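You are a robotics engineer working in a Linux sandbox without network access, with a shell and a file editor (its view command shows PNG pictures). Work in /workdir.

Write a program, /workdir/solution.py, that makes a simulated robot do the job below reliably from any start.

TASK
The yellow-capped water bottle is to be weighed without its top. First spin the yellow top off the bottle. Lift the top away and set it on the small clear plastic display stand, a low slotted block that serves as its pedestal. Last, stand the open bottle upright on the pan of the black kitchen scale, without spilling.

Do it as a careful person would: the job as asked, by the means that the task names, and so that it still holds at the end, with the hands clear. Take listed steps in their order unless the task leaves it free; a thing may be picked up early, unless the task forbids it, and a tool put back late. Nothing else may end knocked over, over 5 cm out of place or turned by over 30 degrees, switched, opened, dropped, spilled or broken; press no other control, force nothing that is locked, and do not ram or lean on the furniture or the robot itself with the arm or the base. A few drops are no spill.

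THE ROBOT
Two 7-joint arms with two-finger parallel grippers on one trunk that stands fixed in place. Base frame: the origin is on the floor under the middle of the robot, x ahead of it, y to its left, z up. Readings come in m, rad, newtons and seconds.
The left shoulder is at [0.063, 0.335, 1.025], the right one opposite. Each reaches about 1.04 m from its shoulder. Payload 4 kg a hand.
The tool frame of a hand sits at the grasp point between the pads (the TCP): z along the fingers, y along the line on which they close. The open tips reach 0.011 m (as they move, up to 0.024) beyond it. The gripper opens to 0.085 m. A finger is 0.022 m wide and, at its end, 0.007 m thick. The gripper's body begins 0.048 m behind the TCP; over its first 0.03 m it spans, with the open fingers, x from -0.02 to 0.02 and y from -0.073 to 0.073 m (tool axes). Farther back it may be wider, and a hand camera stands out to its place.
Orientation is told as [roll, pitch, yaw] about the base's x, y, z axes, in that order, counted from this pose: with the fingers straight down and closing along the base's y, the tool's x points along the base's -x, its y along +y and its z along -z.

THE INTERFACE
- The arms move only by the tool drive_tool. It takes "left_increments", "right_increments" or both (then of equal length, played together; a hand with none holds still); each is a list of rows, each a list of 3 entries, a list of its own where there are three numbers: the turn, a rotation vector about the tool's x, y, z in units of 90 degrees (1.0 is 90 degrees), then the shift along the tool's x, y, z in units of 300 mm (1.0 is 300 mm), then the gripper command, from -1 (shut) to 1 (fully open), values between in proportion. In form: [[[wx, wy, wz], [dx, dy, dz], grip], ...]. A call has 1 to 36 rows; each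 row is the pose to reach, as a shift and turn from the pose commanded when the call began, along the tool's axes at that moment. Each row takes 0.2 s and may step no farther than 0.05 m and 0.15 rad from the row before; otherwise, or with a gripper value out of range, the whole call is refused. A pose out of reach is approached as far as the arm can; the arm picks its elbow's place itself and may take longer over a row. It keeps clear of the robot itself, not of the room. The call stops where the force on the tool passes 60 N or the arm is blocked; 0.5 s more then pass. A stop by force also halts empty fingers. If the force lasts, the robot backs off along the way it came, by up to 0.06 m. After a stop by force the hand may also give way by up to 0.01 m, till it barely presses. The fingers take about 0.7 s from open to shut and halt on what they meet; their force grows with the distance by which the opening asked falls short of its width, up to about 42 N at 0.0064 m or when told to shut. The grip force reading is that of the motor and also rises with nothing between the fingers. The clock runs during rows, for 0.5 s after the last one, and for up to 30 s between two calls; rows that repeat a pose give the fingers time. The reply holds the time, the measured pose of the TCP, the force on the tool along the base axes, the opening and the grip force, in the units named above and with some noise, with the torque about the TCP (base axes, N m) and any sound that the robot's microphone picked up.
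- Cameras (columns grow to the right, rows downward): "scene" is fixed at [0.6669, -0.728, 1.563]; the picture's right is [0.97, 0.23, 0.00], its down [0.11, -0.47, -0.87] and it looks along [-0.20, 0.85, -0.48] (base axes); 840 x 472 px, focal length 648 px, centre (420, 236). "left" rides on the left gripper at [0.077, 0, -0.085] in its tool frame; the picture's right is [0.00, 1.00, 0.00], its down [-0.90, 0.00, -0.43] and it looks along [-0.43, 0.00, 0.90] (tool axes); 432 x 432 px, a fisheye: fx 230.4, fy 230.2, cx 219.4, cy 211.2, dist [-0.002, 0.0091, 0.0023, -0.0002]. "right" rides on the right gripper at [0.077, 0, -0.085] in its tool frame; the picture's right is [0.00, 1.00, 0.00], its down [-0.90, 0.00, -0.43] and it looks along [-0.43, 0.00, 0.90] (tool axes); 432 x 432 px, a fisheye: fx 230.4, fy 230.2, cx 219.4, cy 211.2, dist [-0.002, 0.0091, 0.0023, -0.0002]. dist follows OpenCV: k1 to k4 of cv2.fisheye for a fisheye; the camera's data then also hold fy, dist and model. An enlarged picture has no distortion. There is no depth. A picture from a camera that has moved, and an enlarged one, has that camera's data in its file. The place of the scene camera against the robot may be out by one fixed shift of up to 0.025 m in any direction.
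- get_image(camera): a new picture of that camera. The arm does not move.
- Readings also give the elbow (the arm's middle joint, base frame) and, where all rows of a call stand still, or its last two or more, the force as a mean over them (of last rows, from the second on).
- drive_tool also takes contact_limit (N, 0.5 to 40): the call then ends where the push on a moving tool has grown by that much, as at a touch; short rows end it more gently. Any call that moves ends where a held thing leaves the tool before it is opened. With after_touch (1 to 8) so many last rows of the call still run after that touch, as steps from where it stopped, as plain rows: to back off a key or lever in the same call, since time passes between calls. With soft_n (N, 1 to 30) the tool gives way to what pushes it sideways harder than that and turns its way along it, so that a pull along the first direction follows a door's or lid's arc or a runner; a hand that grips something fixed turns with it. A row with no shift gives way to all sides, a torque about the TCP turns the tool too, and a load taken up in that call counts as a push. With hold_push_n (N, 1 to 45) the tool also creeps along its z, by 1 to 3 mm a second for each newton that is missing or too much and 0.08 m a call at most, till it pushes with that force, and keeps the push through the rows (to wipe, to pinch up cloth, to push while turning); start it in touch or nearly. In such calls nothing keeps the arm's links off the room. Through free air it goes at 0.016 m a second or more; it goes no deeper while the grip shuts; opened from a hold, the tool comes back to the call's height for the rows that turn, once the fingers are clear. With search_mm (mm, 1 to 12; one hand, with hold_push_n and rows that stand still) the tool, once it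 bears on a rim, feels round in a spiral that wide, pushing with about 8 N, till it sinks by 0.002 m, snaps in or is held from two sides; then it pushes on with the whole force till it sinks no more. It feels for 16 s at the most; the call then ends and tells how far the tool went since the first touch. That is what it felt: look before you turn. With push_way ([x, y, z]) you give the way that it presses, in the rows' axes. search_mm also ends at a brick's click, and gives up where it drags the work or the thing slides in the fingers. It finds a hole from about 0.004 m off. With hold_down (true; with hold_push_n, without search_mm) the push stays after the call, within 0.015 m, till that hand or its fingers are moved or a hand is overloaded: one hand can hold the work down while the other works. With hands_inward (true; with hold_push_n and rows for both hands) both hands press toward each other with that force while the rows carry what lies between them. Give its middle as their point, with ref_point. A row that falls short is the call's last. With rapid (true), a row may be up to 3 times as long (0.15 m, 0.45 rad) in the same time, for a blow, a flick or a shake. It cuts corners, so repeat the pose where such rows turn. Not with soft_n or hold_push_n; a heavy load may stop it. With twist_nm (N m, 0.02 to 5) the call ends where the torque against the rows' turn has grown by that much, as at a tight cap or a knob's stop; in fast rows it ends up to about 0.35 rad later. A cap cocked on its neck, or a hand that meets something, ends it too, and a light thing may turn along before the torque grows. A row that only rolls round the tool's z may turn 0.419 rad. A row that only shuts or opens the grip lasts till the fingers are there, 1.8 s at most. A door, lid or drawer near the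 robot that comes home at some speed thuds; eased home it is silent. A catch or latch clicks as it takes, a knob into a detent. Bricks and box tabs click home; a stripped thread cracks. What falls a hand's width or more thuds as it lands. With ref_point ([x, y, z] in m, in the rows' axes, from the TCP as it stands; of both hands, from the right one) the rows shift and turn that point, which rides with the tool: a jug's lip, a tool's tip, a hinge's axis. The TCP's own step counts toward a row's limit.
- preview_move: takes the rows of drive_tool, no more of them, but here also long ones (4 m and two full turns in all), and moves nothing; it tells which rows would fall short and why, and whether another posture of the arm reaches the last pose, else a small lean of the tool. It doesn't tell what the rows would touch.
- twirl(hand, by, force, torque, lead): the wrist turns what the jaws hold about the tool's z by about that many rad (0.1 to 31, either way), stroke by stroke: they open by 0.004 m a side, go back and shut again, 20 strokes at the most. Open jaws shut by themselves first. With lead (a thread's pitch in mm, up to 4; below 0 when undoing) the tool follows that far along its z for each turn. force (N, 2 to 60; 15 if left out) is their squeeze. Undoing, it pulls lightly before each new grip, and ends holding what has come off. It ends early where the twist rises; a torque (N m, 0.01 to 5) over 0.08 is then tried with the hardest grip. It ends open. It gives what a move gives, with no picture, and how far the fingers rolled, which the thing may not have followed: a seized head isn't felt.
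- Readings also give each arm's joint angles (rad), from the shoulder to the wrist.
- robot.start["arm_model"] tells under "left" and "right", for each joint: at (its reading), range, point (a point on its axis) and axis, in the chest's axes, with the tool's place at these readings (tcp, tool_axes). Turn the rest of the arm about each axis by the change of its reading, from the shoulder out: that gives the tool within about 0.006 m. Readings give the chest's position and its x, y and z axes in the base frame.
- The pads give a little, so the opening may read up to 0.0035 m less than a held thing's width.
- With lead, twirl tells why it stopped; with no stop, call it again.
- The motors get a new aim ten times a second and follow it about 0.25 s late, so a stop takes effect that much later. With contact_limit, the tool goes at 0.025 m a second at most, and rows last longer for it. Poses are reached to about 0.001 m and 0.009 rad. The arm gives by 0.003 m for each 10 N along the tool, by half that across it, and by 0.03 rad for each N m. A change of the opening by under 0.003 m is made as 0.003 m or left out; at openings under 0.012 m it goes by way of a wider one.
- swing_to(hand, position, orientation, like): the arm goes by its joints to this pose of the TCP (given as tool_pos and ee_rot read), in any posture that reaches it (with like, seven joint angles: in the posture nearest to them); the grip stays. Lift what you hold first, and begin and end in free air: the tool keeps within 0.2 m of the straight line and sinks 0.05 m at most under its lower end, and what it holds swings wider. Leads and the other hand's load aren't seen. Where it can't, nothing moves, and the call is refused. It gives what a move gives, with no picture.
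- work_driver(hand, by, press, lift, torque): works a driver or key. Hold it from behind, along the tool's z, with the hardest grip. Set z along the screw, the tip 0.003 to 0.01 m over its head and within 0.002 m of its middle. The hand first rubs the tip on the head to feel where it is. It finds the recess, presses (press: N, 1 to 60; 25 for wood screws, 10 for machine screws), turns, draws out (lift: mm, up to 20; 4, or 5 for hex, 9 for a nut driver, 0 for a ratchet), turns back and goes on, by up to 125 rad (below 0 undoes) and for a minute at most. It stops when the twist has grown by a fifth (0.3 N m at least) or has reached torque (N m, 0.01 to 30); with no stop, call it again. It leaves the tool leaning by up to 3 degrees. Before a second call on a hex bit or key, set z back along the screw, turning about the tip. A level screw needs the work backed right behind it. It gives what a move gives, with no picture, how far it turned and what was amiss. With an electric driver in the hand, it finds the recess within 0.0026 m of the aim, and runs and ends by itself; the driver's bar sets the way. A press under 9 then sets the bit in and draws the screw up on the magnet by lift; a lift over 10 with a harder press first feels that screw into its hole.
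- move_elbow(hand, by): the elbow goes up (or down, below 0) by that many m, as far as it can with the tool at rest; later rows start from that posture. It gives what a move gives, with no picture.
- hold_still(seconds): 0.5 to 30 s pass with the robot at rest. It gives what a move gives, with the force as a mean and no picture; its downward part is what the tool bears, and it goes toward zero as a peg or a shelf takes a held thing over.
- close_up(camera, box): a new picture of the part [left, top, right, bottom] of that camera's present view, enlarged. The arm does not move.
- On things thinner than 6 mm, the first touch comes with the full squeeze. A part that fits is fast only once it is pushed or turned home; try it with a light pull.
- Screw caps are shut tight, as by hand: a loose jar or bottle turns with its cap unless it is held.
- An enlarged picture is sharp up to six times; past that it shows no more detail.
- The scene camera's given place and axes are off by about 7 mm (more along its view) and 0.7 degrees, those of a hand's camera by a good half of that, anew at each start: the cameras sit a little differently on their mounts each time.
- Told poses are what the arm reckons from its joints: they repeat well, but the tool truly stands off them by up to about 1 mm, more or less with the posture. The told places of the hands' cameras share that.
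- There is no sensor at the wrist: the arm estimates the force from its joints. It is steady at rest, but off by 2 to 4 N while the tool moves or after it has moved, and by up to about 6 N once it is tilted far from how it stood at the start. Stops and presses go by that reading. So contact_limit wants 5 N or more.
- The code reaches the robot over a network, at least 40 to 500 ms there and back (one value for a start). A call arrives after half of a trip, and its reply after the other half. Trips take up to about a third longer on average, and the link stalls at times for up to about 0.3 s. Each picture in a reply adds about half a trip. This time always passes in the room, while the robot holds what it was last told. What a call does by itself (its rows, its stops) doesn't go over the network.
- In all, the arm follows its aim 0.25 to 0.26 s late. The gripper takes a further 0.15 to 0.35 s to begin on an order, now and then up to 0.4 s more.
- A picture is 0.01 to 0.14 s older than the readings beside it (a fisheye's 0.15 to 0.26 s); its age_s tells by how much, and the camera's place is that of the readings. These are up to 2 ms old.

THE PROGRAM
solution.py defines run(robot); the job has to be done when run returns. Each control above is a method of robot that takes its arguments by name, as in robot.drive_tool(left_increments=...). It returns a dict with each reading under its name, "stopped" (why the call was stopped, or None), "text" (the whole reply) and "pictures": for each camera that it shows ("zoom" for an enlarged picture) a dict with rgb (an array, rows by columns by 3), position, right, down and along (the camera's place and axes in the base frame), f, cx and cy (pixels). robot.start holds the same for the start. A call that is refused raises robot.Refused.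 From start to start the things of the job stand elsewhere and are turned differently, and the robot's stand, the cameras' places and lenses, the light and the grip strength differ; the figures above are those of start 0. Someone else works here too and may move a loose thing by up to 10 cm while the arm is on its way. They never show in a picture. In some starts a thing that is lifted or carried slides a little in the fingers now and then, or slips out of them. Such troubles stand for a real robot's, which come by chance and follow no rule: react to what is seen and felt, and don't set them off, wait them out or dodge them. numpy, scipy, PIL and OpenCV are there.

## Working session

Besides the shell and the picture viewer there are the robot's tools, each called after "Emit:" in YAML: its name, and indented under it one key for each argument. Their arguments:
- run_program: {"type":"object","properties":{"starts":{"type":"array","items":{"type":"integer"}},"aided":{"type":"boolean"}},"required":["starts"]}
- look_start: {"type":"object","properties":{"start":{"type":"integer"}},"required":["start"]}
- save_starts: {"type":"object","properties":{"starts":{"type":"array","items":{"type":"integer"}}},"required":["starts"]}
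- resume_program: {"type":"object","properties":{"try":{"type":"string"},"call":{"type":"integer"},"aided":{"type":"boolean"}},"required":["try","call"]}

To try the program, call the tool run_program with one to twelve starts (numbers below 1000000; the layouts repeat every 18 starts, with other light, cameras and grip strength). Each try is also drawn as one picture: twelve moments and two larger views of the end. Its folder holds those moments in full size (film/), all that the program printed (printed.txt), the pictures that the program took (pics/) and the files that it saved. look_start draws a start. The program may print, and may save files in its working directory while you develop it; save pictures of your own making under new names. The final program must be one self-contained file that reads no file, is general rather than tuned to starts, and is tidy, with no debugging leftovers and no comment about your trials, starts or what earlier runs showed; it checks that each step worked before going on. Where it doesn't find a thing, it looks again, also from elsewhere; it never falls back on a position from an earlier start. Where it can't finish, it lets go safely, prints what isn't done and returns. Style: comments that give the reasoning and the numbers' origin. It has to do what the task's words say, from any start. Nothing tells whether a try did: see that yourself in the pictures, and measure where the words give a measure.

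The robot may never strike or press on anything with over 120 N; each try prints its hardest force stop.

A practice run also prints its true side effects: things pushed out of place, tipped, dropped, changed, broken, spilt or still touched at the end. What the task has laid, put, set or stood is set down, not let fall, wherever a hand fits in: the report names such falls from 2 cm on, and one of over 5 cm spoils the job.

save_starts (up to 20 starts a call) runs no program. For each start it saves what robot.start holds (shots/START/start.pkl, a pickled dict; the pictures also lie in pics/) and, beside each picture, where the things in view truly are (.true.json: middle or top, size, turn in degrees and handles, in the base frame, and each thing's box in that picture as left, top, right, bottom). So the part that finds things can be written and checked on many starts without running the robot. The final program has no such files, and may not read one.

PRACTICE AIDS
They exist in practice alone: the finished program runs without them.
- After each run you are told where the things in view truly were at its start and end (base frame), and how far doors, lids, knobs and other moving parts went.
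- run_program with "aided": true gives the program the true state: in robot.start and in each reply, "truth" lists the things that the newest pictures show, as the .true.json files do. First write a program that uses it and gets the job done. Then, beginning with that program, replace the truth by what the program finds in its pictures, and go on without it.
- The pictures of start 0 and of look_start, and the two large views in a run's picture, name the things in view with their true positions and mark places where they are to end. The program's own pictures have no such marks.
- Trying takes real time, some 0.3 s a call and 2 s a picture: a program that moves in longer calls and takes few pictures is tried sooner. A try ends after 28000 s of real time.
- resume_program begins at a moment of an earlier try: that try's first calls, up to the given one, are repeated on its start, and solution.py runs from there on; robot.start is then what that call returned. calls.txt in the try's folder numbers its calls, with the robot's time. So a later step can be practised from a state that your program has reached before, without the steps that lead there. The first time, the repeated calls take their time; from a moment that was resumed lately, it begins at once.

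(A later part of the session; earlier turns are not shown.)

```bash
cd /workdir; sed -n 1,420p src/d_job.py
```

```text
# ----------------------------------------------------------------------------------- the robot

class Hands:
    """Checked moves and looks of both arms."""

    def __init__(self, robot):
        self.robot = robot
        self.arms = [Arm(name, robot.start) for name in ("left", "right")]

    def call(self, control, **arguments):
        """Run a control and take over its readings; gives why it stopped, or None."""
        try:
            reply = getattr(self.robot, control)(**arguments)
        except self.robot.Refused as refusal:
            raise Trouble(f"{control} was refused: {refusal}") from refusal
        for arm in self.arms:
            arm.read(reply)
        return reply["stopped"]

    def drive(self, arm, poses, **options):
        grip = 2 * arm.asked_width / FULL_WIDTH - 1
        for first in range(0, len(poses), 36):
            rows = [[(turn_between(arm.rot, rot) / (np.pi / 2)).tolist(),
                     (arm.rot.T @ (pos - arm.pos) / 0.3).tolist(), grip]
                    for pos, rot in poses[first:first + 36]]
            stopped = self.call("drive_tool", **{arm.name + "_increments": rows}, **options)
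            if stopped:
                return stopped
        return None

    def move(self, arm, pos, rot=None, step=0.04, **options):
        """Go straight to a pose. The last row is repeated, so a picture after it is at rest."""
        goal = (pos, arm.rot if rot is None else rot)
        for _ in range(2):
            stopped = self.drive(arm, line(arm.pose, goal, step, 0.12) + [goal], **options)
            if arm.is_at(*goal):
                return
        raise Trouble(f"the {arm.name} hand did not get to {pos.round(2)}: {stopped}")

    def swing(self, arm, pos, rot):
        """Go by the joints to a high pose, in the posture with the elbow up."""
        posture = arm.posture(pos, rot)
        if posture is None:
            raise Trouble(f"the {arm.name} hand does not reach {pos.round(2)}")
        with warnings.catch_warnings():
            warnings.simplefilter("ignore")     # a level hand has many equal sets of angles
            angles = Rotation.from_matrix(rot @ FINGERS_DOWN).as_euler("xyz")
        stopped = self.call("swing_to", hand=arm.name, position=pos.tolist(),
                            orientation=angles.tolist(), like=posture[0].tolist())
        if not arm.is_at(pos, rot):
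            raise Trouble(f"the {arm.name} hand did not swing to {pos.round(2)}: {stopped}")

    def grip(self, arm, width):
        arm.asked_width = width
        self.drive(arm, [arm.pose])

    def touch_down(self, arm, z, within):
        """Lower the tool till it bears on something; tells whether that was near the height z.

        6 N is just over the force reading's error. A stop too high is tried again from a little
        above, since the reading alone can cause one.
        """
        for _ in range(3):
            poses = line(arm.pose, (at_height(arm.pos, z - within - 0.005), arm.rot), 0.004, 1)
            touched = self.drive(arm, poses, contact_limit=6)
            if arm.pos[2] < z + within:
                return bool(touched) and arm.pos[2] > z - within
            self.move(arm, arm.pos + 0.004 * UP)
        return False

    def look(self, arm):
        picture = self.robot.get_image(camera=arm.name)["pictures"][arm.name]
        return View(picture, arm, np.vstack([each.balls_now() for each in self.arms]))


# ------------------------------------------------------------------------------------- the job

class Job(Hands):
    """The steps of the job, and what is known about its things."""

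    def __init__(self, robot):
        super().__init__(robot)
        self.holder, self.capper = self.arms
        self.counter = self.stand = self.scale = None
        self.foot = None            # where the bottle's foot is
        self.mark = MARK_SHUT       # how far its yellow part is seen above that
        self.opened = False
        self.hanging = False        # whether it is off the counter
        self.slide = 0.0            # how far it has moved in the fingers since it was lifted
        self.slant = 0.0            # of the holder
        self.to_do = ["unscrew the cap", "set the cap on the stand", "stand the bottle on the scale"]

    def work(self):
        self.survey()
        self.share_out()
        self.take_bottle()
        self.bring_bottle(*self.work_spot(self.holder, self.capper)[1:])
        self.get_cap()
        del self.to_do[0]
        self.set_cap()
        del self.to_do[0]
        self.weigh()
        self.check_end()

    # Finding things

    def survey(self):
        """Map the counter from above, with more lookouts for as long as a thing is missing."""
        views = []
        for lookout in (NEAR_LOOKOUT, SIDE_LOOKOUT):
            for arm in self.arms:
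                self.swing(arm, *arm.lookout(*lookout))
            views += [self.look(arm) for arm in self.arms]
        for lookout in FAR_LOOKOUTS:
            for arm in self.arms:
                self.swing(arm, *arm.lookout(*lookout))
                views.append(self.look(arm))
                self.swing(arm, *arm.lookout(*REST))
            z = rough_height(views)
            pairs = match_speckles(views, z)
            if not pairs:
                continue
            z, sure = calibrate(self.arms, views, pairs, z)
            cap = find_cap(views, z + MARK_SHUT, z)
            if cap is None:
                continue
            self.foot = at_height(cap, z)
            for view in views:
                view.hide(bottle_balls(self.foot))
            self.stand, self.scale = find_stand(views, Grid.ahead(0.002), z), find_scale(views, z)
            if self.stand and self.scale:
                self.counter = Counter(views, z, sure, self.foot, self.scale)
                return
        raise Trouble("the bottle, the stand and the scale were not all found")

    def look_past_bottle(self, arm):
        view = self.look(arm)
        view.hide(bottle_balls(self.foot))
        return view

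    def seek(self, arm, find, what):
        """Look from one lookout after another with a raised hand, till find(views) succeeds."""
        views = []
        for lookout in [SIDE_LOOKOUT] + FAR_LOOKOUTS + [REST]:
            pose = arm.lookout(*lookout)
            other = self.capper if arm is self.holder else self.holder
            if clearance(arm.balls_along([pose], FULL_WIDTH), other.balls_now()) < 0.05:
                continue
            self.swing(arm, *pose)
            views.append(self.look(arm))
            found = find(views) if len(views) > 1 else None
            if found is not None:
                return found
        raise Trouble(f"{what} is nowhere to be seen")

    def sight_mark(self):
        """The place and the patch of the bottle's yellow part as the holder sees it, or Nones.

        Seen from well above, its known height gives the range; from the side, its width does.
        """
        view = self.look(self.holder)
        expected = self.foot + self.mark * UP
        found = []
        for mark in yellow_marks(view, self.counter.z):
            diameter = RING_DIAMETER if self.opened else CAP_DIAMETER
            place = view.pos + mark.ray * diameter / mark.width
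            if abs(place[2] - expected[2]) < 0.06 and norm(place - expected) < 0.2:
                found.append((view.meet(mark.ray, expected[2]) if mark.ray[2] < -0.35 else place,
                              mark))
        return min(found, key=lambda each: norm(each[0] - expected), default=(None, None))

    def stand_has_moved(self, view):
        """Look for the stand near its place. Within 0.007, one view only confirms the survey's."""
        z = self.counter.z
        # It can have been moved by 0.1, and reaches 0.04 from its middle.
        stand = find_stand([view], Grid.around(self.stand[0], 0.16, 0.0015), z)
        if stand is None:
            self.stand = self.seek(self.capper, lambda views: find_stand(
                views, Grid.ahead(0.002), z), "the stand")
            return True
        if norm((stand[0] - self.stand[0])[:2]) < 0.007 and np.cos(
                2 * (stand[1] - self.stand[1])) > 0.9:
            return False
        self.stand = stand
        return True

    def scale_has_moved(self):
        """Look for the scale with both hands. Within 0.015, that only confirms the survey's."""
        z = self.counter.z
        scale = find_scale([self.look_past_bottle(arm) for arm in self.arms], z)
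        if scale is None:
            scale = self.seek(self.capper, lambda views: find_scale(views, z), "the scale")
            self.swing(self.capper, *self.capper.lookout(*REST))
        if norm((pan_of(scale) - pan_of(self.scale))[:2]) < 0.015:
            return False
        self.scale = scale
        return True

    def support(self, point):
        """The point laid on the scale or the counter, whichever is under it."""
        return at_height(point, self.counter.z + SCALE_TOP * on_scale(point[:2], self.scale))

    def heights(self):
        return self.counter.heights(self.stand, self.scale)

    # Planning

    def work_spot(self, holder, capper):
        way = swept(capper, way_to_stand(capper, self.stand, self.counter.z))
        return self.counter.best_spot(holder, self.foot, self.heights(), way, capper)

    def share_out(self):
        """Choose which hand holds the bottle and which takes the cap.

        Costs count in metres of carrying. A leant capper sets the cap down on its edge, so each
        0.1 rad of lean counts as 0.5.
        """
        options = []
        for holder, capper in (self.arms, self.arms[::-1]):
            try:
                fingers = way_to_stand(capper, self.stand, self.counter.z)[-1][1][:, 2]
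                cost = 5 * np.arcsin(norm(fingers[:2])) + self.work_spot(holder, capper)[0]
                cost += sum(self.counter.best_hold(holder, place)[0]
                            for place in (self.foot, pan_of(self.scale)))
            except Trouble:
                continue
            options.append((cost, holder, capper))
        if not options:
            raise Trouble("neither hand reaches all that it would have to")
        _, self.holder, self.capper = min(options, key=lambda option: option[0])

    # The holder

    def holds_bottle(self):
        return self.holder.asked_width == 0 and self.holder.width > 0.045

    def take_bottle(self):
        """Come down in front of the bottle and close on it; start over if it is moved."""
        arm = self.holder
        for attempt in range(5):
            in_front = norm(arm.pos - way_in(self.foot, arm.rot)[IN_FRONT][0]) < 0.04
            if in_front and attempt == 0:
                rot, first = arm.rot, IN_FRONT
            else:
                self.slant = self.counter.best_hold(arm, self.foot)[1]
                rot, first = arm.slanted(self.foot, self.slant), 0
                high = way_in(self.foot, rot)[0][0]
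                if arm.rot[2, 2] < -0.3:
                    self.swing(arm, high + 0.05 * UP, rot)
                else:
                    self.move(arm, at_height(arm.pos, high[2]))
            if self.approach(rot, first):
                self.grip(arm, 0.0)
                if self.holds_bottle():
                    self.slide = 0.0
                    return
                self.let_go()
        raise Trouble("the bottle could not be gripped")

    def approach(self, rot, first):
        """Follow the way in, with a look at each step; False if the bottle is not as thought."""
        arm = self.holder
        for step in range(first, len(WAY_IN) - 1):
            self.move(arm, *way_in(self.foot, rot)[step], step=0.025)
            place = self.sight_mark()[0]
            if place is None:
                self.move(arm, at_height(arm.pos, self.foot[2] + WAY_IN[0][1] + 0.03))
                self.foot = self.support(self.seek(arm, lambda views: find_cap(
                    views, self.foot[2] + self.mark, self.counter.z), "the standing bottle"))
                return False
            shift = rot.T @ (place - self.foot)
            self.foot = self.support(place)
            # The range is good to 0.015 from afar, and the open jaws leave 0.01 on each side.
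            if abs(shift[1]) > 0.012 or abs(shift[2]) > 0.025:
                return False
        self.move(arm, *way_in(self.foot, rot)[-1], step=0.01)
        return True

    def let_go(self):
        arm = self.holder
        self.grip(arm, FULL_WIDTH)
        self.foot, self.hanging = self.support(self.foot), False
        self.move(arm, arm.pos - 0.07 * arm.rot[:, 2], step=0.015)

    def seat_bottle(self):
        """See to it that the standing bottle is held, upright and at the right height."""
        if self.holds_bottle() and self.slide < 0.004:
            return
        if self.holder.asked_width == 0:
            self.let_go()
        self.take_bottle()

    def check_bottle(self):
        """See where the held bottle is. While it stands, that gauges the height of its mark."""
        place = self.sight_mark()[0]
        if place is None or not self.holds_bottle():
            raise Slipped("the bottle left the hand")
        if not self.hanging:
            self.mark = place[2] - self.support(place)[2]
        self.foot = place - self.mark * UP

    def carry(self, goal, slant):
        """Carry the bottle to just above goal, and see after each 0.08 how it sits in the hand.

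        If it has slid by 0.01, the pads near its tapering shoulder or it leans by 6 degrees: then
        the carry ends at the next bare spot.
        """
        arm = self.holder
        if not self.hanging:
            self.seat_bottle()
        self.check_bottle()
        route = self.counter.route(arm, self.foot, goal, self.stand, self.scale)
        rots = [arm.slanted(place, each) for place, each in
                zip(route, np.linspace(self.slant, slant, len(route)))]
        poses = [(self.foot, arm.rot)] + list(zip(route, rots))
        # 0.012 a row is 0.06 m/s: the water hardly stirs.
        poses = [step for pair in zip(poses, poses[1:]) for step in line(*pair, 0.012, 0.05)]
        seated = in_hand = arm.rot.T @ (self.foot - arm.pos)
        self.hanging = True
        for first in range(0, len(poses), 8):
            part = [(place - rot @ in_hand, rot) for place, rot in poses[first:first + 8]]
            stopped = self.drive(arm, part + part[-1:])
            self.foot = arm.pos + arm.rot @ in_hand
            self.slant = arm.slant(self.foot)
            self.check_bottle()
            if not arm.is_at(*part[-1]):
                raise Trouble(f"the bottle could not be carried on: {stopped}")
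            in_hand = arm.rot.T @ (self.foot - arm.pos)
            self.slide = norm(in_hand - seated)
            if self.slide > 0.01 and self.heights()[self.counter.grid.index(self.foot)] == 0:
                return

    def set_down(self):
        """Lower the bottle by touch. It hangs on if that comes at the wrong height."""
        arm = self.holder
        support = self.support(self.foot)
        if self.touch_down(arm, arm.pos[2] - self.foot[2] + support[2], within=0.007):
            self.foot, self.hanging = support, False
        else:
            self.move(arm, arm.pos + CARRY_GAP * UP, step=0.01)

    def bring_bottle(self, goal, slant, to_pan=False):
        """Stand the bottle at goal, still held. If it slides or slips out, take it anew."""
        for _ in range(8):
            if not self.hanging and norm((goal - self.foot)[:2]) < 0.015 and (
                    to_pan or abs(slant - self.slant) < 0.1):
                return
            try:
                self.carry(goal, slant)
                if to_pan and self.scale_has_moved():
                    goal = pan_of(self.scale)
                    slant = self.counter.best_hold(self.holder, goal)[1]
                else:
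                    self.set_down()
            except Slipped:
                self.let_go()
        raise Trouble("the bottle could not be stood where it should")

    def weigh(self):
        arm = self.holder
        self.scale_has_moved()
        pan = pan_of(self.scale)
        self.bring_bottle(pan, self.counter.best_hold(arm, pan)[1], to_pan=True)
        self.clear_holder()

    def clear_holder(self):
        arm = self.holder
        if arm.asked_width == 0:
            self.let_go()
        if arm.pos[2] < self.foot[2] + WAY_IN[1][1]:
            self.move(arm, way_in(self.foot, arm.rot)[1][0])

    # The capper

    def holds_cap(self):
        return self.capper.asked_width == 0 and 0.025 < self.capper.width < 0.037

    def rest_capper(self):
        arm = self.capper
        high = self.counter.z + CAP_TRAVEL
        if arm.pos[2] < high:
            camera_yaw = np.arctan2(arm.rot[1, 0], arm.rot[0, 0])
            self.move(arm, *arm.over(at_height(arm.pos + CAP_BEYOND * arm.rot[:, 2], high),
                                     camera_yaw), step=0.025)
        self.move(arm, *arm.lookout(*REST))

    def make_way(self, poses):
        """Carry the bottle aside if it or its holder is where the capper has to go."""
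        way = swept(self.capper, poses)
        if clearance(np.vstack([self.holder.balls_now(), bottle_balls(self.foot)]), way) < 0.005:
            self.rest_capper()
            self.bring_bottle(*self.counter.best_spot(self.holder, self.foot, self.heights(),
                                                      way)[1:])

    def get_cap(self):
        """Get the cap into the capper's fingers: off the neck, or from where it has fallen."""
        for _ in range(6):
            if self.holds_cap():
                return
            self.seat_bottle()
            # From the side, ring and cap are over half as high as wide; the ring alone a quarter.
            mark = self.sight_mark()[1]
            if mark is not None and mark.height > 0.45 * mark.width:
                self.unscrew()
            else:
                self.fetch_cap()
        raise Trouble("the cap could not be taken")

    def unscrew(self):
        """One go at spinning the cap off the held bottle and lifting it clear of the neck."""
        arm, z = self.capper, self.counter.z
        bearing = arm.bearing(self.foot)
        self.grip(arm, FULL_WIDTH)
        # Looks from opposite sides cancel the camera's errors. The second side is the one from
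        # which the wrist has the most room to turn the cap loose.
        places = []
        for yaw in (bearing + 1.3, bearing - 1.3):
            self.move(arm, self.foot + (CAP_TOP + 0.05) * UP, hanging_hand(yaw))
            places += [place for place in caps_at(self.look(arm), z + MARK_SHUT, z)
```

```bash
cd /workdir; sed -n 420,540p src/d_job.py; echo -------; cat dev/wrap.py; echo ------; cat dev/build.sh; echo -----; cat dev/sum.py
```

```text
            places += [place for place in caps_at(self.look(arm), z + MARK_SHUT, z)
                       if norm((place - self.foot)[:2]) < 0.03]
        if len(places) != 2:
            return
        self.foot = at_height(np.mean(places, axis=0), z)
        # The grip on a cap 0.013 high wants a better height than pictures give: touch its top.
        self.grip(arm, 0.0)
        self.move(arm, self.foot + (CAP_TOP + 0.045) * UP)
        touched = self.touch_down(arm, z + CAP_TOP + TIP_SHUT, within=0.014)
        top = at_height(self.foot, arm.pos[2] - TIP_SHUT)
        self.move(arm, arm.pos + 0.008 * UP)
        self.grip(arm, CAP_WIDTH)
        grasp = (top + (CAP_BEYOND - CAP_HEIGHT / 2) * UP, arm.rot)
        if touched and not self.drive(arm, line(arm.pose, grasp, 0.005, 1), contact_limit=10):
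            if not self.opened:
                self.counter.z = self.foot[2] = top[2] - CAP_TOP
            # The thread's pitch is 3 mm, and 15 rad is more than it takes to run out. The twirl
            # ends with open jaws unless the cap has come off.
            self.call("twirl", hand=arm.name, by=-15, force=30, torque=2.0, lead=-3)
            if arm.width < 0.037:
                arm.asked_width, self.opened, self.mark = 0.0, True, MARK_OPEN
        self.move(arm, at_height(arm.pos, self.counter.z + CAP_TRAVEL + CAP_BEYOND), step=0.005,
                  contact_limit=15)
        self.move(arm, arm.pos, hanging_hand(bearing))

    def fetch_cap(self):
        """One go at picking the cap up from the counter or from beside the stand's ridges."""
        arm, z = self.capper, self.counter.z
        self.grip(arm, CAP_WIDTH)
        self.rest_capper()
        cap = self.seek(arm, lambda views: find_cap(views, z + CAP_HEIGHT, z), "the cap")
        cap = self.support(cap) + CAP_HEIGHT / 2 * UP
        way = way_down(arm, cap, arm.bearing(cap) + np.pi / 2, z)
        self.make_way(way)
        self.move(arm, *way[0])

    def set_cap(self):
        """Set the cap on the stand's ridges by touch, and see that it has stayed there."""
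        arm = self.capper
        for attempt in range(8):
            self.get_cap()
            high, (pos, rot) = way = way_to_stand(arm, self.stand, self.counter.z)
            self.make_way(way)
            self.move(arm, *high, step=0.03)
            if not self.holds_cap() or self.stand_has_moved(self.look_past_bottle(arm)):
                continue
            self.move(arm, pos + 0.022 * UP, rot, step=0.025)
            # Beside the stand it would touch 0.014 lower. If the stand is seen in place again, it
            # is the cap that has slid in the fingers, so more is allowed.
            released = self.holds_cap() and self.touch_down(arm, pos[2], min(
                0.009 + 0.003 * attempt, 0.015))
            if released:
                self.grip(arm, CAP_WIDTH)
            self.move(arm, pos + 0.02 * UP, step=0.008)
            self.move(arm, *high, step=0.03)
            if released and self.cap_sits():
                self.rest_capper()
                return
        raise Trouble("the cap could not be set on the stand")

    def cap_sits(self):
        """Whether the capper, from above, sees the cap's middle over the stand's ridges."""
        z = self.counter.z
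        view = self.look_past_bottle(self.capper)
        for cap in caps_at(view, z + STAND_TOP + CAP_HEIGHT / 2, z):
            # Found in the same picture, the stand shares the camera's errors with the cap.
            view.hide([np.append(cap, 0.019)])
            stand = find_stand([view], Grid.around(cap, 0.07, 0.0015), z) or self.stand
            along, across = along_across(cap[:2], *stand)
            if abs(along) < 0.02 and abs(across) < 0.006:
                return True
        return False

    # The end

    def check_end(self):
        """See that the bottle stands on the pan, and that the cap is still on the stand."""
        z = self.counter.z
        place = self.sight_mark()[0]
        if place is None or norm((place - pan_of(self.scale))[:2]) > 0.04:
            raise Trouble("the bottle is not seen upright on the pan")
        del self.to_do[0]

    def give_up(self):
        """Set down what the hands hold, and take them clear."""
        for step in (self.put_cap_aside, self.rest_capper, self.put_bottle_down):
            try:
                step()
            except Trouble as trouble:
                print(f"While letting go, {trouble}.")

    def put_cap_aside(self):
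        if not self.holds_cap():
            return
        arm = self.capper
        taken = np.vstack([self.holder.balls_now(), bottle_balls(self.foot)])
        for spot in self.counter.bare_spots(self.heights(), at_height(arm.pos, self.counter.z)):
            way = way_down(arm, spot + CAP_HEIGHT / 2 * UP, arm.bearing(spot) + np.pi / 2, spot[2])
            if clearance(taken, swept(arm, way)) > 0.02:
                self.move(arm, *way[0])
                self.move(arm, way[1][0] + 0.022 * UP, way[1][1], step=0.025)
                self.touch_down(arm, way[1][0][2], within=0.015)
                self.grip(arm, CAP_WIDTH)
                return

    def put_bottle_down(self):
        if self.hanging:
            self.touch_down(self.holder, self.counter.z + GRIP_HEIGHT, within=0.04)
        self.clear_holder()


def run(robot):
    job = Job(robot)
    try:
        job.work()
    except Trouble as trouble:
        if job.counter:
            job.give_up()
        print(f"Stopped because {trouble}. Not done: {'; '.join(job.to_do)}.")
-------


# ---- development logging
_run = run
def run(robot):
    import time, traceback, pickle, sys
    log = open("log.txt", "w"); t0 = time.time(); S = dict(n=0, truth={}, depth=0, job=None, pics=0)
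    def f(v):
        if v is None: return "None"
        if isinstance(v, Mark): return "asp%.2f" % (v.height / v.width)
        if callable(v): return "fn"
        if isinstance(v, Arm): return v.name[0]
        if isinstance(v, (View,)): return "view"
        if isinstance(v, (tuple, list)): return "(" + " ".join(f(x) for x in v[:5]) + ")"
        if isinstance(v, np.ndarray): return "R" if v.ndim == 2 else " ".join("%.4f" % x for x in v).replace("0.", ".").join("[]")
        if isinstance(v, (float, np.floating)): return "%.4f" % v
        return str(v)
    def tr(r):
        for t in r.get("truth") or []: S["truth"][t["name"]] = t
        o = []
        for t in r.get("truth") or []:
            k = {"water bottle": "B", "lid": "C", "slotted display stand": "S", "kitchen scale pan": "P"}.get(t["name"])
            if k:
                s = k + " " + " ".join("%.3f" % x for x in t.get("centre", t.get("top"))).replace("0.", ".") + (" t%s" % t["tilt"] if t.get("tilt") else "")
                if S.get(k) != s: o.append(s); S[k] = s
        return " | ".join(o)
    class P:
        Refused = robot.Refused; start = robot.start
        def __getattr__(self, name):
            def call(**k):
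                S["n"] += 1
                if S["n"] > 700 or time.time() - t0 > 1500: raise RuntimeError("guard")
                r = getattr(robot, name)(**k)
                h = k.get("hand") or k.get("camera") or ("left" if "left_increments" in k else "right")
                if name == "get_image":
                    S["pics"] += 1
                    print("   #%d pic%d %s" % (S["n"], S["pics"], h[0]), tr(r), file=log)
                else:
                    extra = [x for x in r if "reach" in x or "heard" in x]
                    print("   #%d %.0fs %s %s" % (S["n"], r["time_s"], name[:5], h[0]), f(np.array(r[h + "_tool_pos"])), "w%.4f" % r[h + "_width"], "Fz%.1f" % r[h + "_ft_force"][2],
                          "q3 %.1f q7 %.1f" % (r[h + "_joint angles"][2], r[h + "_joint angles"][6]), ("STOP " + r["stopped"][:110]) if r["stopped"] else "", *["%s: %s" % (x[:20], str(r[x])[:110]) for x in extra if r[x]], tr(r), file=log)
                log.flush(); return r
            return call
    skip = {"call", "drive", "move", "look", "swing", "grip", "holds_bottle", "holds_cap", "support", "heights", "work_spot", "look_past_bottle", "__init__"}
    def traced(name, fn):
        def g(self, *a, **k):
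            S["job"] = self
            if not name.startswith(("sight", "check")): print(">", name, *map(f, a), file=log)
            try: r = fn(self, *a, **k)
            except Trouble as e:
                print("!", name, type(e).__name__, e, file=log); raise
            more = ""
            if name in ("survey", "stand_has_moved"): more = "stand " + f(self.stand)
            if name in ("survey", "scale_has_moved"): more += " pan " + f(pan_of(self.scale)) + " z %.4f" % self.counter.z + " foot " + f(self.foot)
            if name == "carry": more = "slide %.4f" % self.slide
            if name == "share_out": more = "holder " + self.holder.name
            if r is not None or more: print("<", name, f(r), more, file=log)
            return r
        return g
    for cls in (Hands, Job):
        for name, fn in list(vars(cls).items()):
            if callable(fn) and name not in skip and not hasattr(fn, "traced"):
                g = traced(name, fn); g.traced = 1; setattr(cls, name, g)
    print("start", tr(robot.start), file=log)
    try: _run(P())
    except Exception: traceback.print_exc(file=log); print("CRASH", traceback.format_exc()[-300:])
    j = S["job"]
    if j and j.counter:
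        c = j.counter; cv2.imwrite("map.png", cv2.resize(np.dstack([c.inside * 80, c.bare * 255, (c.room == 0) * 255]).astype(np.uint8), None, fx=2, fy=2, interpolation=0))
        pickle.dump(dict(counter=vars(c) | {"grid": None}, stand=j.stand, scale=j.scale), open("map.pkl", "wb"))
    print("real %.0f s, %d calls" % (time.time() - t0, S["n"]), file=log); log.close()
------
#!/bin/sh
cd /workdir
cat src/a_head.py src/b_vision.py src/c_plan.py src/d_job.py > solution.py
[ "$1" = final ] || cat dev/wrap.py >> solution.py
python3 -c "import ast;ast.parse(open('solution.py').read())" && wc -l solution.py
-----
import sys,re,glob,numpy as np
for pat in sys.argv[1:]:
  for d in sorted(glob.glob('/workdir/runs/'+pat),key=lambda x:int(x.split('start')[-1])):
    L=open(d+'/log.txt').read().split('\n'); o=[]; T={}; tcp={}; w={}; rel={}
    for l in L:
        m=re.match(r'\s+#(\d+) \d+s \w+ ([lr]) \[(.*?)\] w([\d.]+)',l); n=re.search(r'#(\d+)',l); n=n[1] if n else ''
        if m: tcp[m[2]]=np.array(m[3].split(),float); w[m[2]]=float(m[4])
        for k,a,b,c,t in re.findall(r'\b([BCSP]) (-?[\d.]+) (-?[\d.]+) (-?[\d.]+)(?: t(\d+))?',l):
            p=np.array([a,b,c],float)
            if k=='B' and t and int(t)>1: o.append(f'#{n}:Btilt{t}')
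            if k in 'SP' and k in T and np.linalg.norm(p-T[k])>.003: o.append(f'#{n}:{k}MOVED{np.round((p-T[k])*1000)}')
            if k in 'BC' and m:
                h=[h for h in tcp if np.linalg.norm(tcp[h]-p)<.05 and (.05<w[h]<.07 if k=='B' else .025<w[h]<.037)]
                if h:
                    r=np.array([np.linalg.norm((p-tcp[h[0]])[:2]),(p-tcp[h[0]])[2]]) if k=='B' else np.array([np.linalg.norm(p-tcp[h[0]])])
                    if k in rel and np.abs(r-rel[k]).max()>.0025: o.append(f'#{n}:{k}SLID{np.round((r-rel[k])*1000)}')
                    if k not in rel or np.abs(r-rel[k]).max()>.0025: rel[k]=r
                else:
                    if k in rel: del rel[k]
                    elif k=='B' and np.linalg.norm(p-T[k])>.004: o.append(f'#{n}:BMOVED{np.round((p-T[k])*1000)}')
            T[k]=p
        if l.startswith('!') or 'Error' in l: o.append(l)
        elif 'heard' in l or 'reach' in l or ('STOP' in l and 'changed by as much' not in l and 'come off its' not in l): o.append(f'#{n}:'+re.sub(r'.*q7 \S+','',l)[:120])
        elif re.match(r'> (take_|carry|seek|fetch|unscrew|weigh|set_cap|give|pick|search|re)',l): o.append(l.split()[1])
        elif re.match(r'< (approach False|touch_down False|sight_stand inf|scale_has_moved True|cap_sits False)',l): o.append(' '.join(l.split()[1:3]))
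        elif l.startswith('< share_out'): o.append(l.split()[-1])
        elif l.startswith('real'): o.append(l.split(',')[0])
    print(d.split('/')[-1],*o)
```

Emit:
run_program:
  starts: [18,19,21,22,23,26,27,31,32,33]
  aided: true

```text
start 18: the program ran to its end; ended at 138 s after 50 calls; force stops 0; side effects: bottle/cap is still touched; picture: runs/008_start18/film.png
truly, at the start (base frame, m): water bottle middle [0.423, -0.115, 1.016], turned 149.0 degrees; lid middle [0.423, -0.115, 1.12], turned 149.0 degrees; slotted display stand middle [0.525, 0.177, 0.917], turned 140.0 degrees; kitchen scale pan top [0.846, 0.105, 0.928], turned -90.0 degrees; ink pad middle [0.558, -0.23, 0.918], turned -90.0 degrees; index card middle [0.52, 0.37, 0.911], turned 180.0 degrees
truly, at the end (base frame, m): water bottle middle [0.423, -0.116, 1.016], turned 148.0 degrees; lid middle [0.417, -0.119, 1.159], turned -101.0 degrees; slotted display stand middle [0.525, 0.177, 0.917], turned 140.0 degrees; kitchen scale pan top [0.846, 0.105, 0.928], turned -90.0 degrees; ink pad middle [0.558, -0.23, 0.918], turned -90.0 degrees; kitchen scale tare button middle [0.742, 0.05, 0.929], slid to -0.0 (shut 0.0, open 0.002)
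truly, parts that move: kitchen scale tare button slides from 0 (shut) to 2 (open) mm: -0 at the start, -0 to -0 on the way, -0 at the end; socket switch turns from -7 (shut) to 7 (open) degrees: -7 at the start, -7 to -7 on the way, -7 at the end; second socket switch turns from -7 (shut) to 7 (open) degrees: 7 at the start, 7 to 7 on the way, 7 at the end
While letting go, the right hand did not get to [ 0.44 -0.25  1.18]: None.
While letting go, the right hand did not get to [ 0.45 -0.46  1.28]: None.
Stopped because the right hand did not get to [ 0.42 -0.12  1.18]: None. Not done: unscrew the cap; set the cap on the stand; stand the bottle on the scale.

start 19: the program ran to its end; ended at 111 s after 56 calls; force stops 0; side effects: none; picture: runs/008_start19/film.png
truly, at the start (base frame, m): water bottle middle [0.711, -0.136, 1.016], turned 6.0 degrees; lid middle [0.711, -0.136, 1.12], turned 6.0 degrees; slotted display stand middle [0.441, 0.057, 0.917], turned 178.0 degrees; kitchen scale pan top [0.759, 0.13, 0.928], turned -90.0 degrees; ink pad middle [0.558, -0.28, 0.918], turned -90.0 degrees; index card middle [0.52, 0.32, 0.911], turned 180.0 degrees; kitchen scale tare button middle [0.655, 0.075, 0.929], slid to -0.0 (shut 0.0, open 0.002)
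truly, at the end (base frame, m): water bottle middle [0.456, -0.181, 1.016], turned 5.0 degrees; lid middle [0.456, -0.181, 1.12], turned 5.0 degrees; slotted display stand middle [0.441, 0.057, 0.917], turned 178.0 degrees; kitchen scale pan top [0.759, 0.13, 0.928], turned -90.0 degrees; ink pad middle [0.558, -0.28, 0.918], turned -90.0 degrees; kitchen scale tare button middle [0.655, 0.075, 0.929], slid to -0.0 (shut 0.0, open 0.002); microfibre cloth middle [0.529, -0.602, 0.913], its own corners [[0.4, -0.461, 0.913], [0.387, -0.721, 0.913], [0.65, -0.737, 0.913], [0.663, -0.477, 0.913]], 100% lying open; rubber stamp middle [0.763, -0.26, 0.949], turned 180.0 degrees
truly, parts that move: kitchen scale tare button slides from 0 (shut) to 2 (open) mm: -0 at the start, -0 to -0 on the way, -0 at the end; socket switch turns from -7 (shut) to 7 (open) degrees: -7 at the start, -7 to -7 on the way, -7 at the end; second socket switch turns from -7 (shut) to 7 (open) degrees: 7 at the start, 7 to 7 on the way, 7 at the end
Stopped because the cap is nowhere to be seen. Not done: unscrew the cap; set the cap on the stand; stand the bottle on the scale.

start 21: the program ran to its end; ended at 134 s after 56 calls; force stops 0; side effects: bottle/cap is still touched; picture: runs/008_start21/film.png
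truly, at the start (base frame, m): water bottle middle [0.484, -0.121, 1.016], turned 64.0 degrees; lid middle [0.484, -0.121, 1.12], turned 64.0 degrees; slotted display stand middle [0.446, 0.133, 0.917], turned 172.0 degrees; kitchen scale pan top [0.743, 0.13, 0.928], turned -90.0 degrees; ink pad middle [0.558, -0.28, 0.918], turned -90.0 degrees; index card middle [0.52, 0.32, 0.911], turned 180.0 degrees; kitchen scale tare button middle [0.639, 0.075, 0.929], slid to -0.0 (shut 0.0, open 0.002)
truly, at the end (base frame, m): water bottle middle [0.461, -0.172, 1.016], turned 86.0 degrees; lid middle [0.457, -0.171, 1.161], turned -165.0 degrees; slotted display stand middle [0.446, 0.133, 0.917], turned 172.0 degrees; kitchen scale pan top [0.743, 0.13, 0.928], turned -90.0 degrees; ink pad middle [0.558, -0.28, 0.918], turned -90.0 degrees; kitchen scale tare button middle [0.639, 0.075, 0.929], slid to -0.0 (shut 0.0, open 0.002); rubber stamp middle [0.747, -0.26, 0.949], turned 180.0 degrees
truly, parts that move: kitchen scale tare button slides from 0 (shut) to 2 (open) mm: -0 at the start, -0 to -0 on the way, -0 at the end; socket switch turns from -7 (shut) to 7 (open) degrees: -7 at the start, -7 to -7 on the way, -7 at the end
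While letting go, the right hand did not get to [ 0.6  -0.18  1.18]: None.
While letting go, the right hand did not get to [ 0.45 -0.46  1.28]: None.
Stopped because the right hand did not get to [ 0.46 -0.17  1.18]: None. Not done: unscrew the cap; set the cap on the stand; stand the bottle on the scale.

start 22: the program ran to its end; ended at 93 s after 49 calls; force stops 0; side effects: none; picture: runs/008_start22/film.png
truly, at the start (base frame, m): water bottle middle [0.501, -0.101, 1.016], turned 59.0 degrees; lid middle [0.501, -0.101, 1.12], turned 59.0 degrees; slotted display stand middle [0.411, 0.083, 0.917], turned 47.0 degrees; kitchen scale pan top [0.672, 0.13, 0.928], turned -90.0 degrees; kitchen scale tare button middle [0.568, 0.075, 0.929], slid to -0.0 (shut 0.0, open 0.002); ink pad middle [0.558, -0.28, 0.918], turned -90.0 degrees; index card middle [0.52, 0.32, 0.911], turned 180.0 degrees; kitchen scale middle [0.654, 0.13, 0.919], turned -90.0 degrees
truly, at the end (base frame, m): water bottle middle [0.501, -0.101, 1.016], turned 59.0 degrees; lid middle [0.501, -0.101, 1.12], turned 59.0 degrees; slotted display stand middle [0.411, 0.083, 0.917], turned 47.0 degrees; kitchen scale pan top [0.672, 0.13, 0.928], turned -90.0 degrees; kitchen scale tare button middle [0.568, 0.075, 0.929], slid to -0.0 (shut 0.0, open 0.002); kitchen scale middle [0.654, 0.13, 0.919], turned -90.0 degrees; ink pad middle [0.558, -0.28, 0.918], turned -90.0 degrees; microfibre cloth middle [0.529, -0.602, 0.913], its own corners [[0.4, -0.461, 0.913], [0.387, -0.721, 0.913], [0.65, -0.737, 0.913], [0.663, -0.477, 0.913]], 100% lying open; index card middle [0.52, 0.32, 0.911], turned 180.0 degrees; rubber stamp middle [0.676, -0.26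, 0.949], turned 180.0 degrees; top left service counter drawer middle [0.625, 0.121, 0.778], slid to 0.0 (shut 0.0, open 0.475)
truly, parts that move: kitchen scale tare button slides from 0 (shut) to 2 (open) mm: -0 at the start, -0 to -0 on the way, -0 at the end; socket switch turns from -7 (shut) to 7 (open) degrees: -7 at the start, -7 to -7 on the way, -7 at the end; top left service counter drawer slides from 0 (shut) to 475 (open) mm: 0 at the start, 0 to 0 on the way, 0 at the end
Stopped because the bottle could not be gripped. Not done: unscrew the cap; set the cap on the stand; stand the bottle on the scale.

start 23: the program ran to its end; ended at 187 s after 101 calls; force stops 0; side effects: none; picture: runs/008_start23/film.png
truly, at the start (base frame, m): water bottle middle [0.754, -0.129, 1.016], turned -106.0 degrees; lid middle [0.754, -0.129, 1.12], turned -106.0 degrees; slotted display stand middle [0.705, 0.0, 0.917], turned -19.0 degrees; kitchen scale pan top [0.846, 0.159, 0.928], turned -90.0 degrees; index card middle [0.52, 0.27, 0.911], turned 180.0 degrees; ink pad middle [0.558, -0.33, 0.918], turned -90.0 degrees
truly, at the end (base frame, m): water bottle middle [0.842, 0.159, 1.034], turned -89.0 degrees; lid middle [0.708, -0.002, 0.93], turned 93.0 degrees; slotted display stand middle [0.705, 0.0, 0.917], turned -19.0 degrees; kitchen scale pan top [0.846, 0.159, 0.928], turned -90.0 degrees; kitchen scale tare button middle [0.742, 0.104, 0.929], slid to -0.0 (shut 0.0, open 0.002); kitchen scale middle [0.828, 0.159, 0.919], turned -90.0 degrees; index card middle [0.52, 0.27, 0.911], turned 180.0 degrees; ink pad middle [0.558, -0.33, 0.918], turned -90.0 degrees; pen pot middle [0.878, -0.14, 0.959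], turned -90.0 degrees; microfibre cloth middle [0.529, -0.652, 0.913], its own corners [[0.4, -0.511, 0.913], [0.387, -0.771, 0.913], [0.65, -0.787, 0.913], [0.663, -0.527, 0.913]], 100% lying open
truly, parts that move: kitchen scale tare button slides from 0 (shut) to 2 (open) mm: -0 at the start, -0 to -0 on the way, -0 at the end; socket switch turns from -7 (shut) to 7 (open) degrees: -7 at the start, -7 to -7 on the way, -7 at the end; second socket switch turns from -7 (shut) to 7 (open) degrees: 7 at the start, 7 to 7 on the way, 7 at the end; second left service counter drawer slides from 0 (shut) to 475 (open) mm: 0 at the start, 0 to 0 on the way, 0 at the end
Stopped because the bottle is not seen upright on the pan. Not done: stand the bottle on the scale.

start 26: the program ran to its end; ended at 184 s after 89 calls; force stops 0; side effects: none; picture: runs/008_start26/film.png
truly, at the start (base frame, m): water bottle middle [0.76, -0.072, 1.016], turned 47.0 degrees; lid middle [0.76, -0.072, 1.12], turned 47.0 degrees; slotted display stand middle [0.637, 0.034, 0.917], turned -2.0 degrees; kitchen scale pan top [0.852, 0.13, 0.928], turned -90.0 degrees; ink pad middle [0.608, -0.28, 0.918], turned -90.0 degrees; index card middle [0.57, 0.32, 0.911], turned 180.0 degrees
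truly, at the end (base frame, m): water bottle middle [0.845, 0.132, 1.034], turned 58.0 degrees; lid middle [0.637, 0.034, 0.93], turned -102.0 degrees; slotted display stand middle [0.637, 0.034, 0.917], turned -2.0 degrees; kitchen scale pan top [0.852, 0.13, 0.928], turned -90.0 degrees; kitchen scale tare button middle [0.748, 0.075, 0.929], slid to -0.0 (shut 0.0, open 0.002); kitchen scale middle [0.834, 0.13, 0.919], turned -90.0 degrees; index card middle [0.57, 0.32, 0.911], turned 180.0 degrees; pen pot middle [0.928, -0.09, 0.959], turned -90.0 degrees; microfibre cloth middle [0.579, -0.602, 0.913], its own corners [[0.45, -0.461, 0.913], [0.437, -0.721, 0.913], [0.7, -0.737, 0.913], [0.713, -0.477, 0.913]], 100% lying open; ink pad middle [0.608, -0.28, 0.918], turned -90.0 degrees
truly, parts that move: kitchen scale tare button slides from 0 (shut) to 2 (open) mm: -0 at the start, -0 to -0 on the way, -0 at the end; socket switch turns from -7 (shut) to 7 (open) degrees: -7 at the start, -7 to -7 on the way, -7 at the end; second socket switch turns from -7 (shut) to 7 (open) degrees: 7 at the start, 7 to 7 on the way, 7 at the end
Stopped because the bottle is not seen upright on the pan. Not done: stand the bottle on the scale.

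start 27: the program ran to its end; ended at 137 s after 62 calls; force stops 0; side effects: bottle/cap is still touched; picture: runs/008_start27/film.png
truly, at the start (base frame, m): water bottle middle [0.709, -0.183, 1.016], turned 134.0 degrees; lid middle [0.709, -0.183, 1.12], turned 134.0 degrees; slotted display stand middle [0.527, 0.015, 0.917], turned 3.0 degrees; kitchen scale pan top [0.72, 0.13, 0.928], turned -90.0 degrees; ink pad middle [0.558, -0.28, 0.918], turned -90.0 degrees; kitchen scale tare button middle [0.616, 0.075, 0.929], slid to -0.0 (shut 0.0, open 0.002); index card middle [0.52, 0.32, 0.911], turned 180.0 degrees
truly, at the end (base frame, m): water bottle middle [0.467, -0.19, 1.016], turned 138.0 degrees; lid middle [0.463, -0.19, 1.161], turned -117.0 degrees; slotted display stand middle [0.527, 0.015, 0.917], turned 3.0 degrees; kitchen scale pan top [0.72, 0.13, 0.928], turned -90.0 degrees; ink pad middle [0.558, -0.28, 0.918], turned -90.0 degrees; kitchen scale tare button middle [0.616, 0.075, 0.929], slid to -0.0 (shut 0.0, open 0.002); rubber stamp middle [0.724, -0.26, 0.949], turned 180.0 degrees; kitchen scale middle [0.702, 0.13, 0.919], turned -90.0 degrees
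truly, parts that move: kitchen scale tare button slides from 0 (shut) to 2 (open) mm: -0 at the start, -0 to -0 on the way, -0 at the end; socket switch turns from -7 (shut) to 7 (open) degrees: -7 at the start, -7 to -7 on the way, -7 at the end; second socket switch turns from -7 (shut) to 7 (open) degrees: 7 at the start, 7 to 7 on the way, 7 at the end
While letting go, the right hand did not get to [ 0.6  -0.18  1.18]: None.
While letting go, the right hand did not get to [ 0.45 -0.46  1.28]: None.
Stopped because the right hand did not get to [ 0.47 -0.19  1.18]: None. Not done: unscrew the cap; set the cap on the stand; stand the bottle on the scale.

start 31: the program ran to its end; ended at 126 s after 56 calls; force stops 0; side effects: bottle/cap is still touched; picture: runs/008_start31/film.png
truly, at the start (base frame, m): water bottle middle [0.575, -0.103, 1.016], turned 124.0 degrees; lid middle [0.575, -0.103, 1.12], turned 124.0 degrees; slotted display stand middle [0.594, -0.016, 0.917], turned 174.0 degrees; kitchen scale pan top [0.896, 0.139, 0.928], turned -90.0 degrees; index card middle [0.57, 0.27, 0.911], turned 180.0 degrees; ink pad middle [0.608, -0.33, 0.918], turned -90.0 degrees
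truly, at the end (base frame, m): water bottle middle [0.485, -0.16, 1.016], turned 115.0 degrees; lid middle [0.48, -0.163, 1.16], turned -139.0 degrees; slotted display stand middle [0.594, -0.016, 0.917], turned 174.0 degrees; kitchen scale pan top [0.896, 0.139, 0.928], turned -90.0 degrees; ink pad middle [0.608, -0.33, 0.918], turned -90.0 degrees
truly, parts that move: kitchen scale tare button slides from 0 (shut) to 2 (open) mm: -0 at the start, -0 to -0 on the way, -0 at the end
While letting go, the right hand did not get to [ 0.58 -0.22  1.18]: None.
While letting go, the right hand did not get to [ 0.45 -0.46  1.28]: None.
Stopped because the right hand did not get to [ 0.48 -0.16  1.18]: None. Not done: unscrew the cap; set the cap on the stand; stand the bottle on the scale.

start 32: the program ran to its end; ended at 131 s after 62 calls; force stops 0; side effects: bottle/cap is still touched; picture: runs/008_start32/film.png
truly, at the start (base frame, m): water bottle middle [0.68, -0.089, 1.016], turned -154.0 degrees; lid middle [0.68, -0.089, 1.12], turned -154.0 degrees; slotted display stand middle [0.519, 0.12, 0.917], turned -138.0 degrees; kitchen scale pan top [0.846, 0.14, 0.928], turned -90.0 degrees; ink pad middle [0.558, -0.23, 0.918], turned -90.0 degrees; index card middle [0.52, 0.37, 0.911], turned 180.0 degrees
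truly, at the end (base frame, m): water bottle middle [0.421, -0.158, 1.016], turned 179.0 degrees; lid middle [0.417, -0.16, 1.161], turned 115.0 degrees; slotted display stand middle [0.519, 0.12, 0.917], turned -138.0 degrees; kitchen scale pan top [0.846, 0.14, 0.928], turned -90.0 degrees; ink pad middle [0.558, -0.23, 0.918], turned -90.0 degrees; kitchen scale tare button middle [0.742, 0.085, 0.929], slid to -0.0 (shut 0.0, open 0.002)
truly, parts that move: kitchen scale tare button slides from 0 (shut) to 2 (open) mm: -0 at the start, -0 to -0 on the way, -0 at the end; socket switch turns from -7 (shut) to 7 (open) degrees: -7 at the start, -7 to -7 on the way, -7 at the end; second socket switch turns from -7 (shut) to 7 (open) degrees: 7 at the start, 7 to 7 on the way, 7 at the end
While letting go, the right hand did not get to [ 0.44 -0.29  1.18]: None.
While letting go, the right hand did not get to [ 0.45 -0.46  1.28]: None.
Stopped because the right hand did not get to [ 0.42 -0.16  1.18]: None. Not done: unscrew the cap; set the cap on the stand; stand the bottle on the scale.

start 33: the program ran to its end; ended at 79 s after 35 calls; force stops 0; side effects: none; picture: runs/008_start33/film.png
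truly, at the start (base frame, m): water bottle middle [0.825, -0.119, 1.016], turned 33.0 degrees; lid middle [0.825, -0.119, 1.12], turned 33.0 degrees; slotted display stand middle [0.68, -0.082, 0.917], turned -85.0 degrees; kitchen scale pan top [0.822, 0.08, 0.928], turned -90.0 degrees; index card middle [0.57, 0.27, 0.911], turned 180.0 degrees; ink pad middle [0.608, -0.33, 0.918], turned -90.0 degrees
truly, at the end (base frame, m): water bottle middle [0.789, -0.156, 1.016], turned 33.0 degrees; lid middle [0.789, -0.156, 1.12], turned 33.0 degrees; slotted display stand middle [0.68, -0.082, 0.917], turned -85.0 degrees; kitchen scale pan top [0.822, 0.08, 0.928], turned -90.0 degrees; kitchen scale tare button middle [0.718, 0.025, 0.929], slid to -0.0 (shut 0.0, open 0.002); pen pot middle [0.928, -0.14, 0.959], turned -90.0 degrees; kitchen scale middle [0.804, 0.08, 0.919], turned -90.0 degrees; rubber stamp middle [0.826, -0.31, 0.949], turned 180.0 degrees; ink pad middle [0.608, -0.33, 0.918], turned -90.0 degrees; socket switch middle [1.033, -0.266, 1.147], turned to -7.0 degrees (shut -7.0, open 7.0); second socket switch middle [1.033, -0.295, 1.147], turned to 7.0 degrees (shut -7.0, open 7.0); top left service counter drawer middle [0.675, 0.071, 0.778], slid to 0.0 (shut 0.0, open 0.475); microfibre cloth middle [0.579, -0.652, 0.913], its own corners [[0.45, -0.511, 0.913], [0.437, -0.771, 0.913], [0.7, -0.787, 0.913], [0.713, -0.527, 0.913]], 100% lying open
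truly, parts that move: kitchen scale tare button slides from 0 (shut) to 2 (open) mm: -0 at the start, -0 to -0 on the way, -0 at the end; socket switch turns from -7 (shut) to 7 (open) degrees: -7 at the start, -7 to -7 on the way, -7 at the end; second socket switch turns from -7 (shut) to 7 (open) degrees: 7 at the start, 7 to 7 on the way, 7 at the end; top left service counter drawer slides from 0 (shut) to 475 (open) mm: 0 at the start, 0 to 0 on the way, 0 at the end
Stopped because the bottle could not be carried on: None. Not done: unscrew the cap; set the cap on the stand; stand the bottle on the scale.
```

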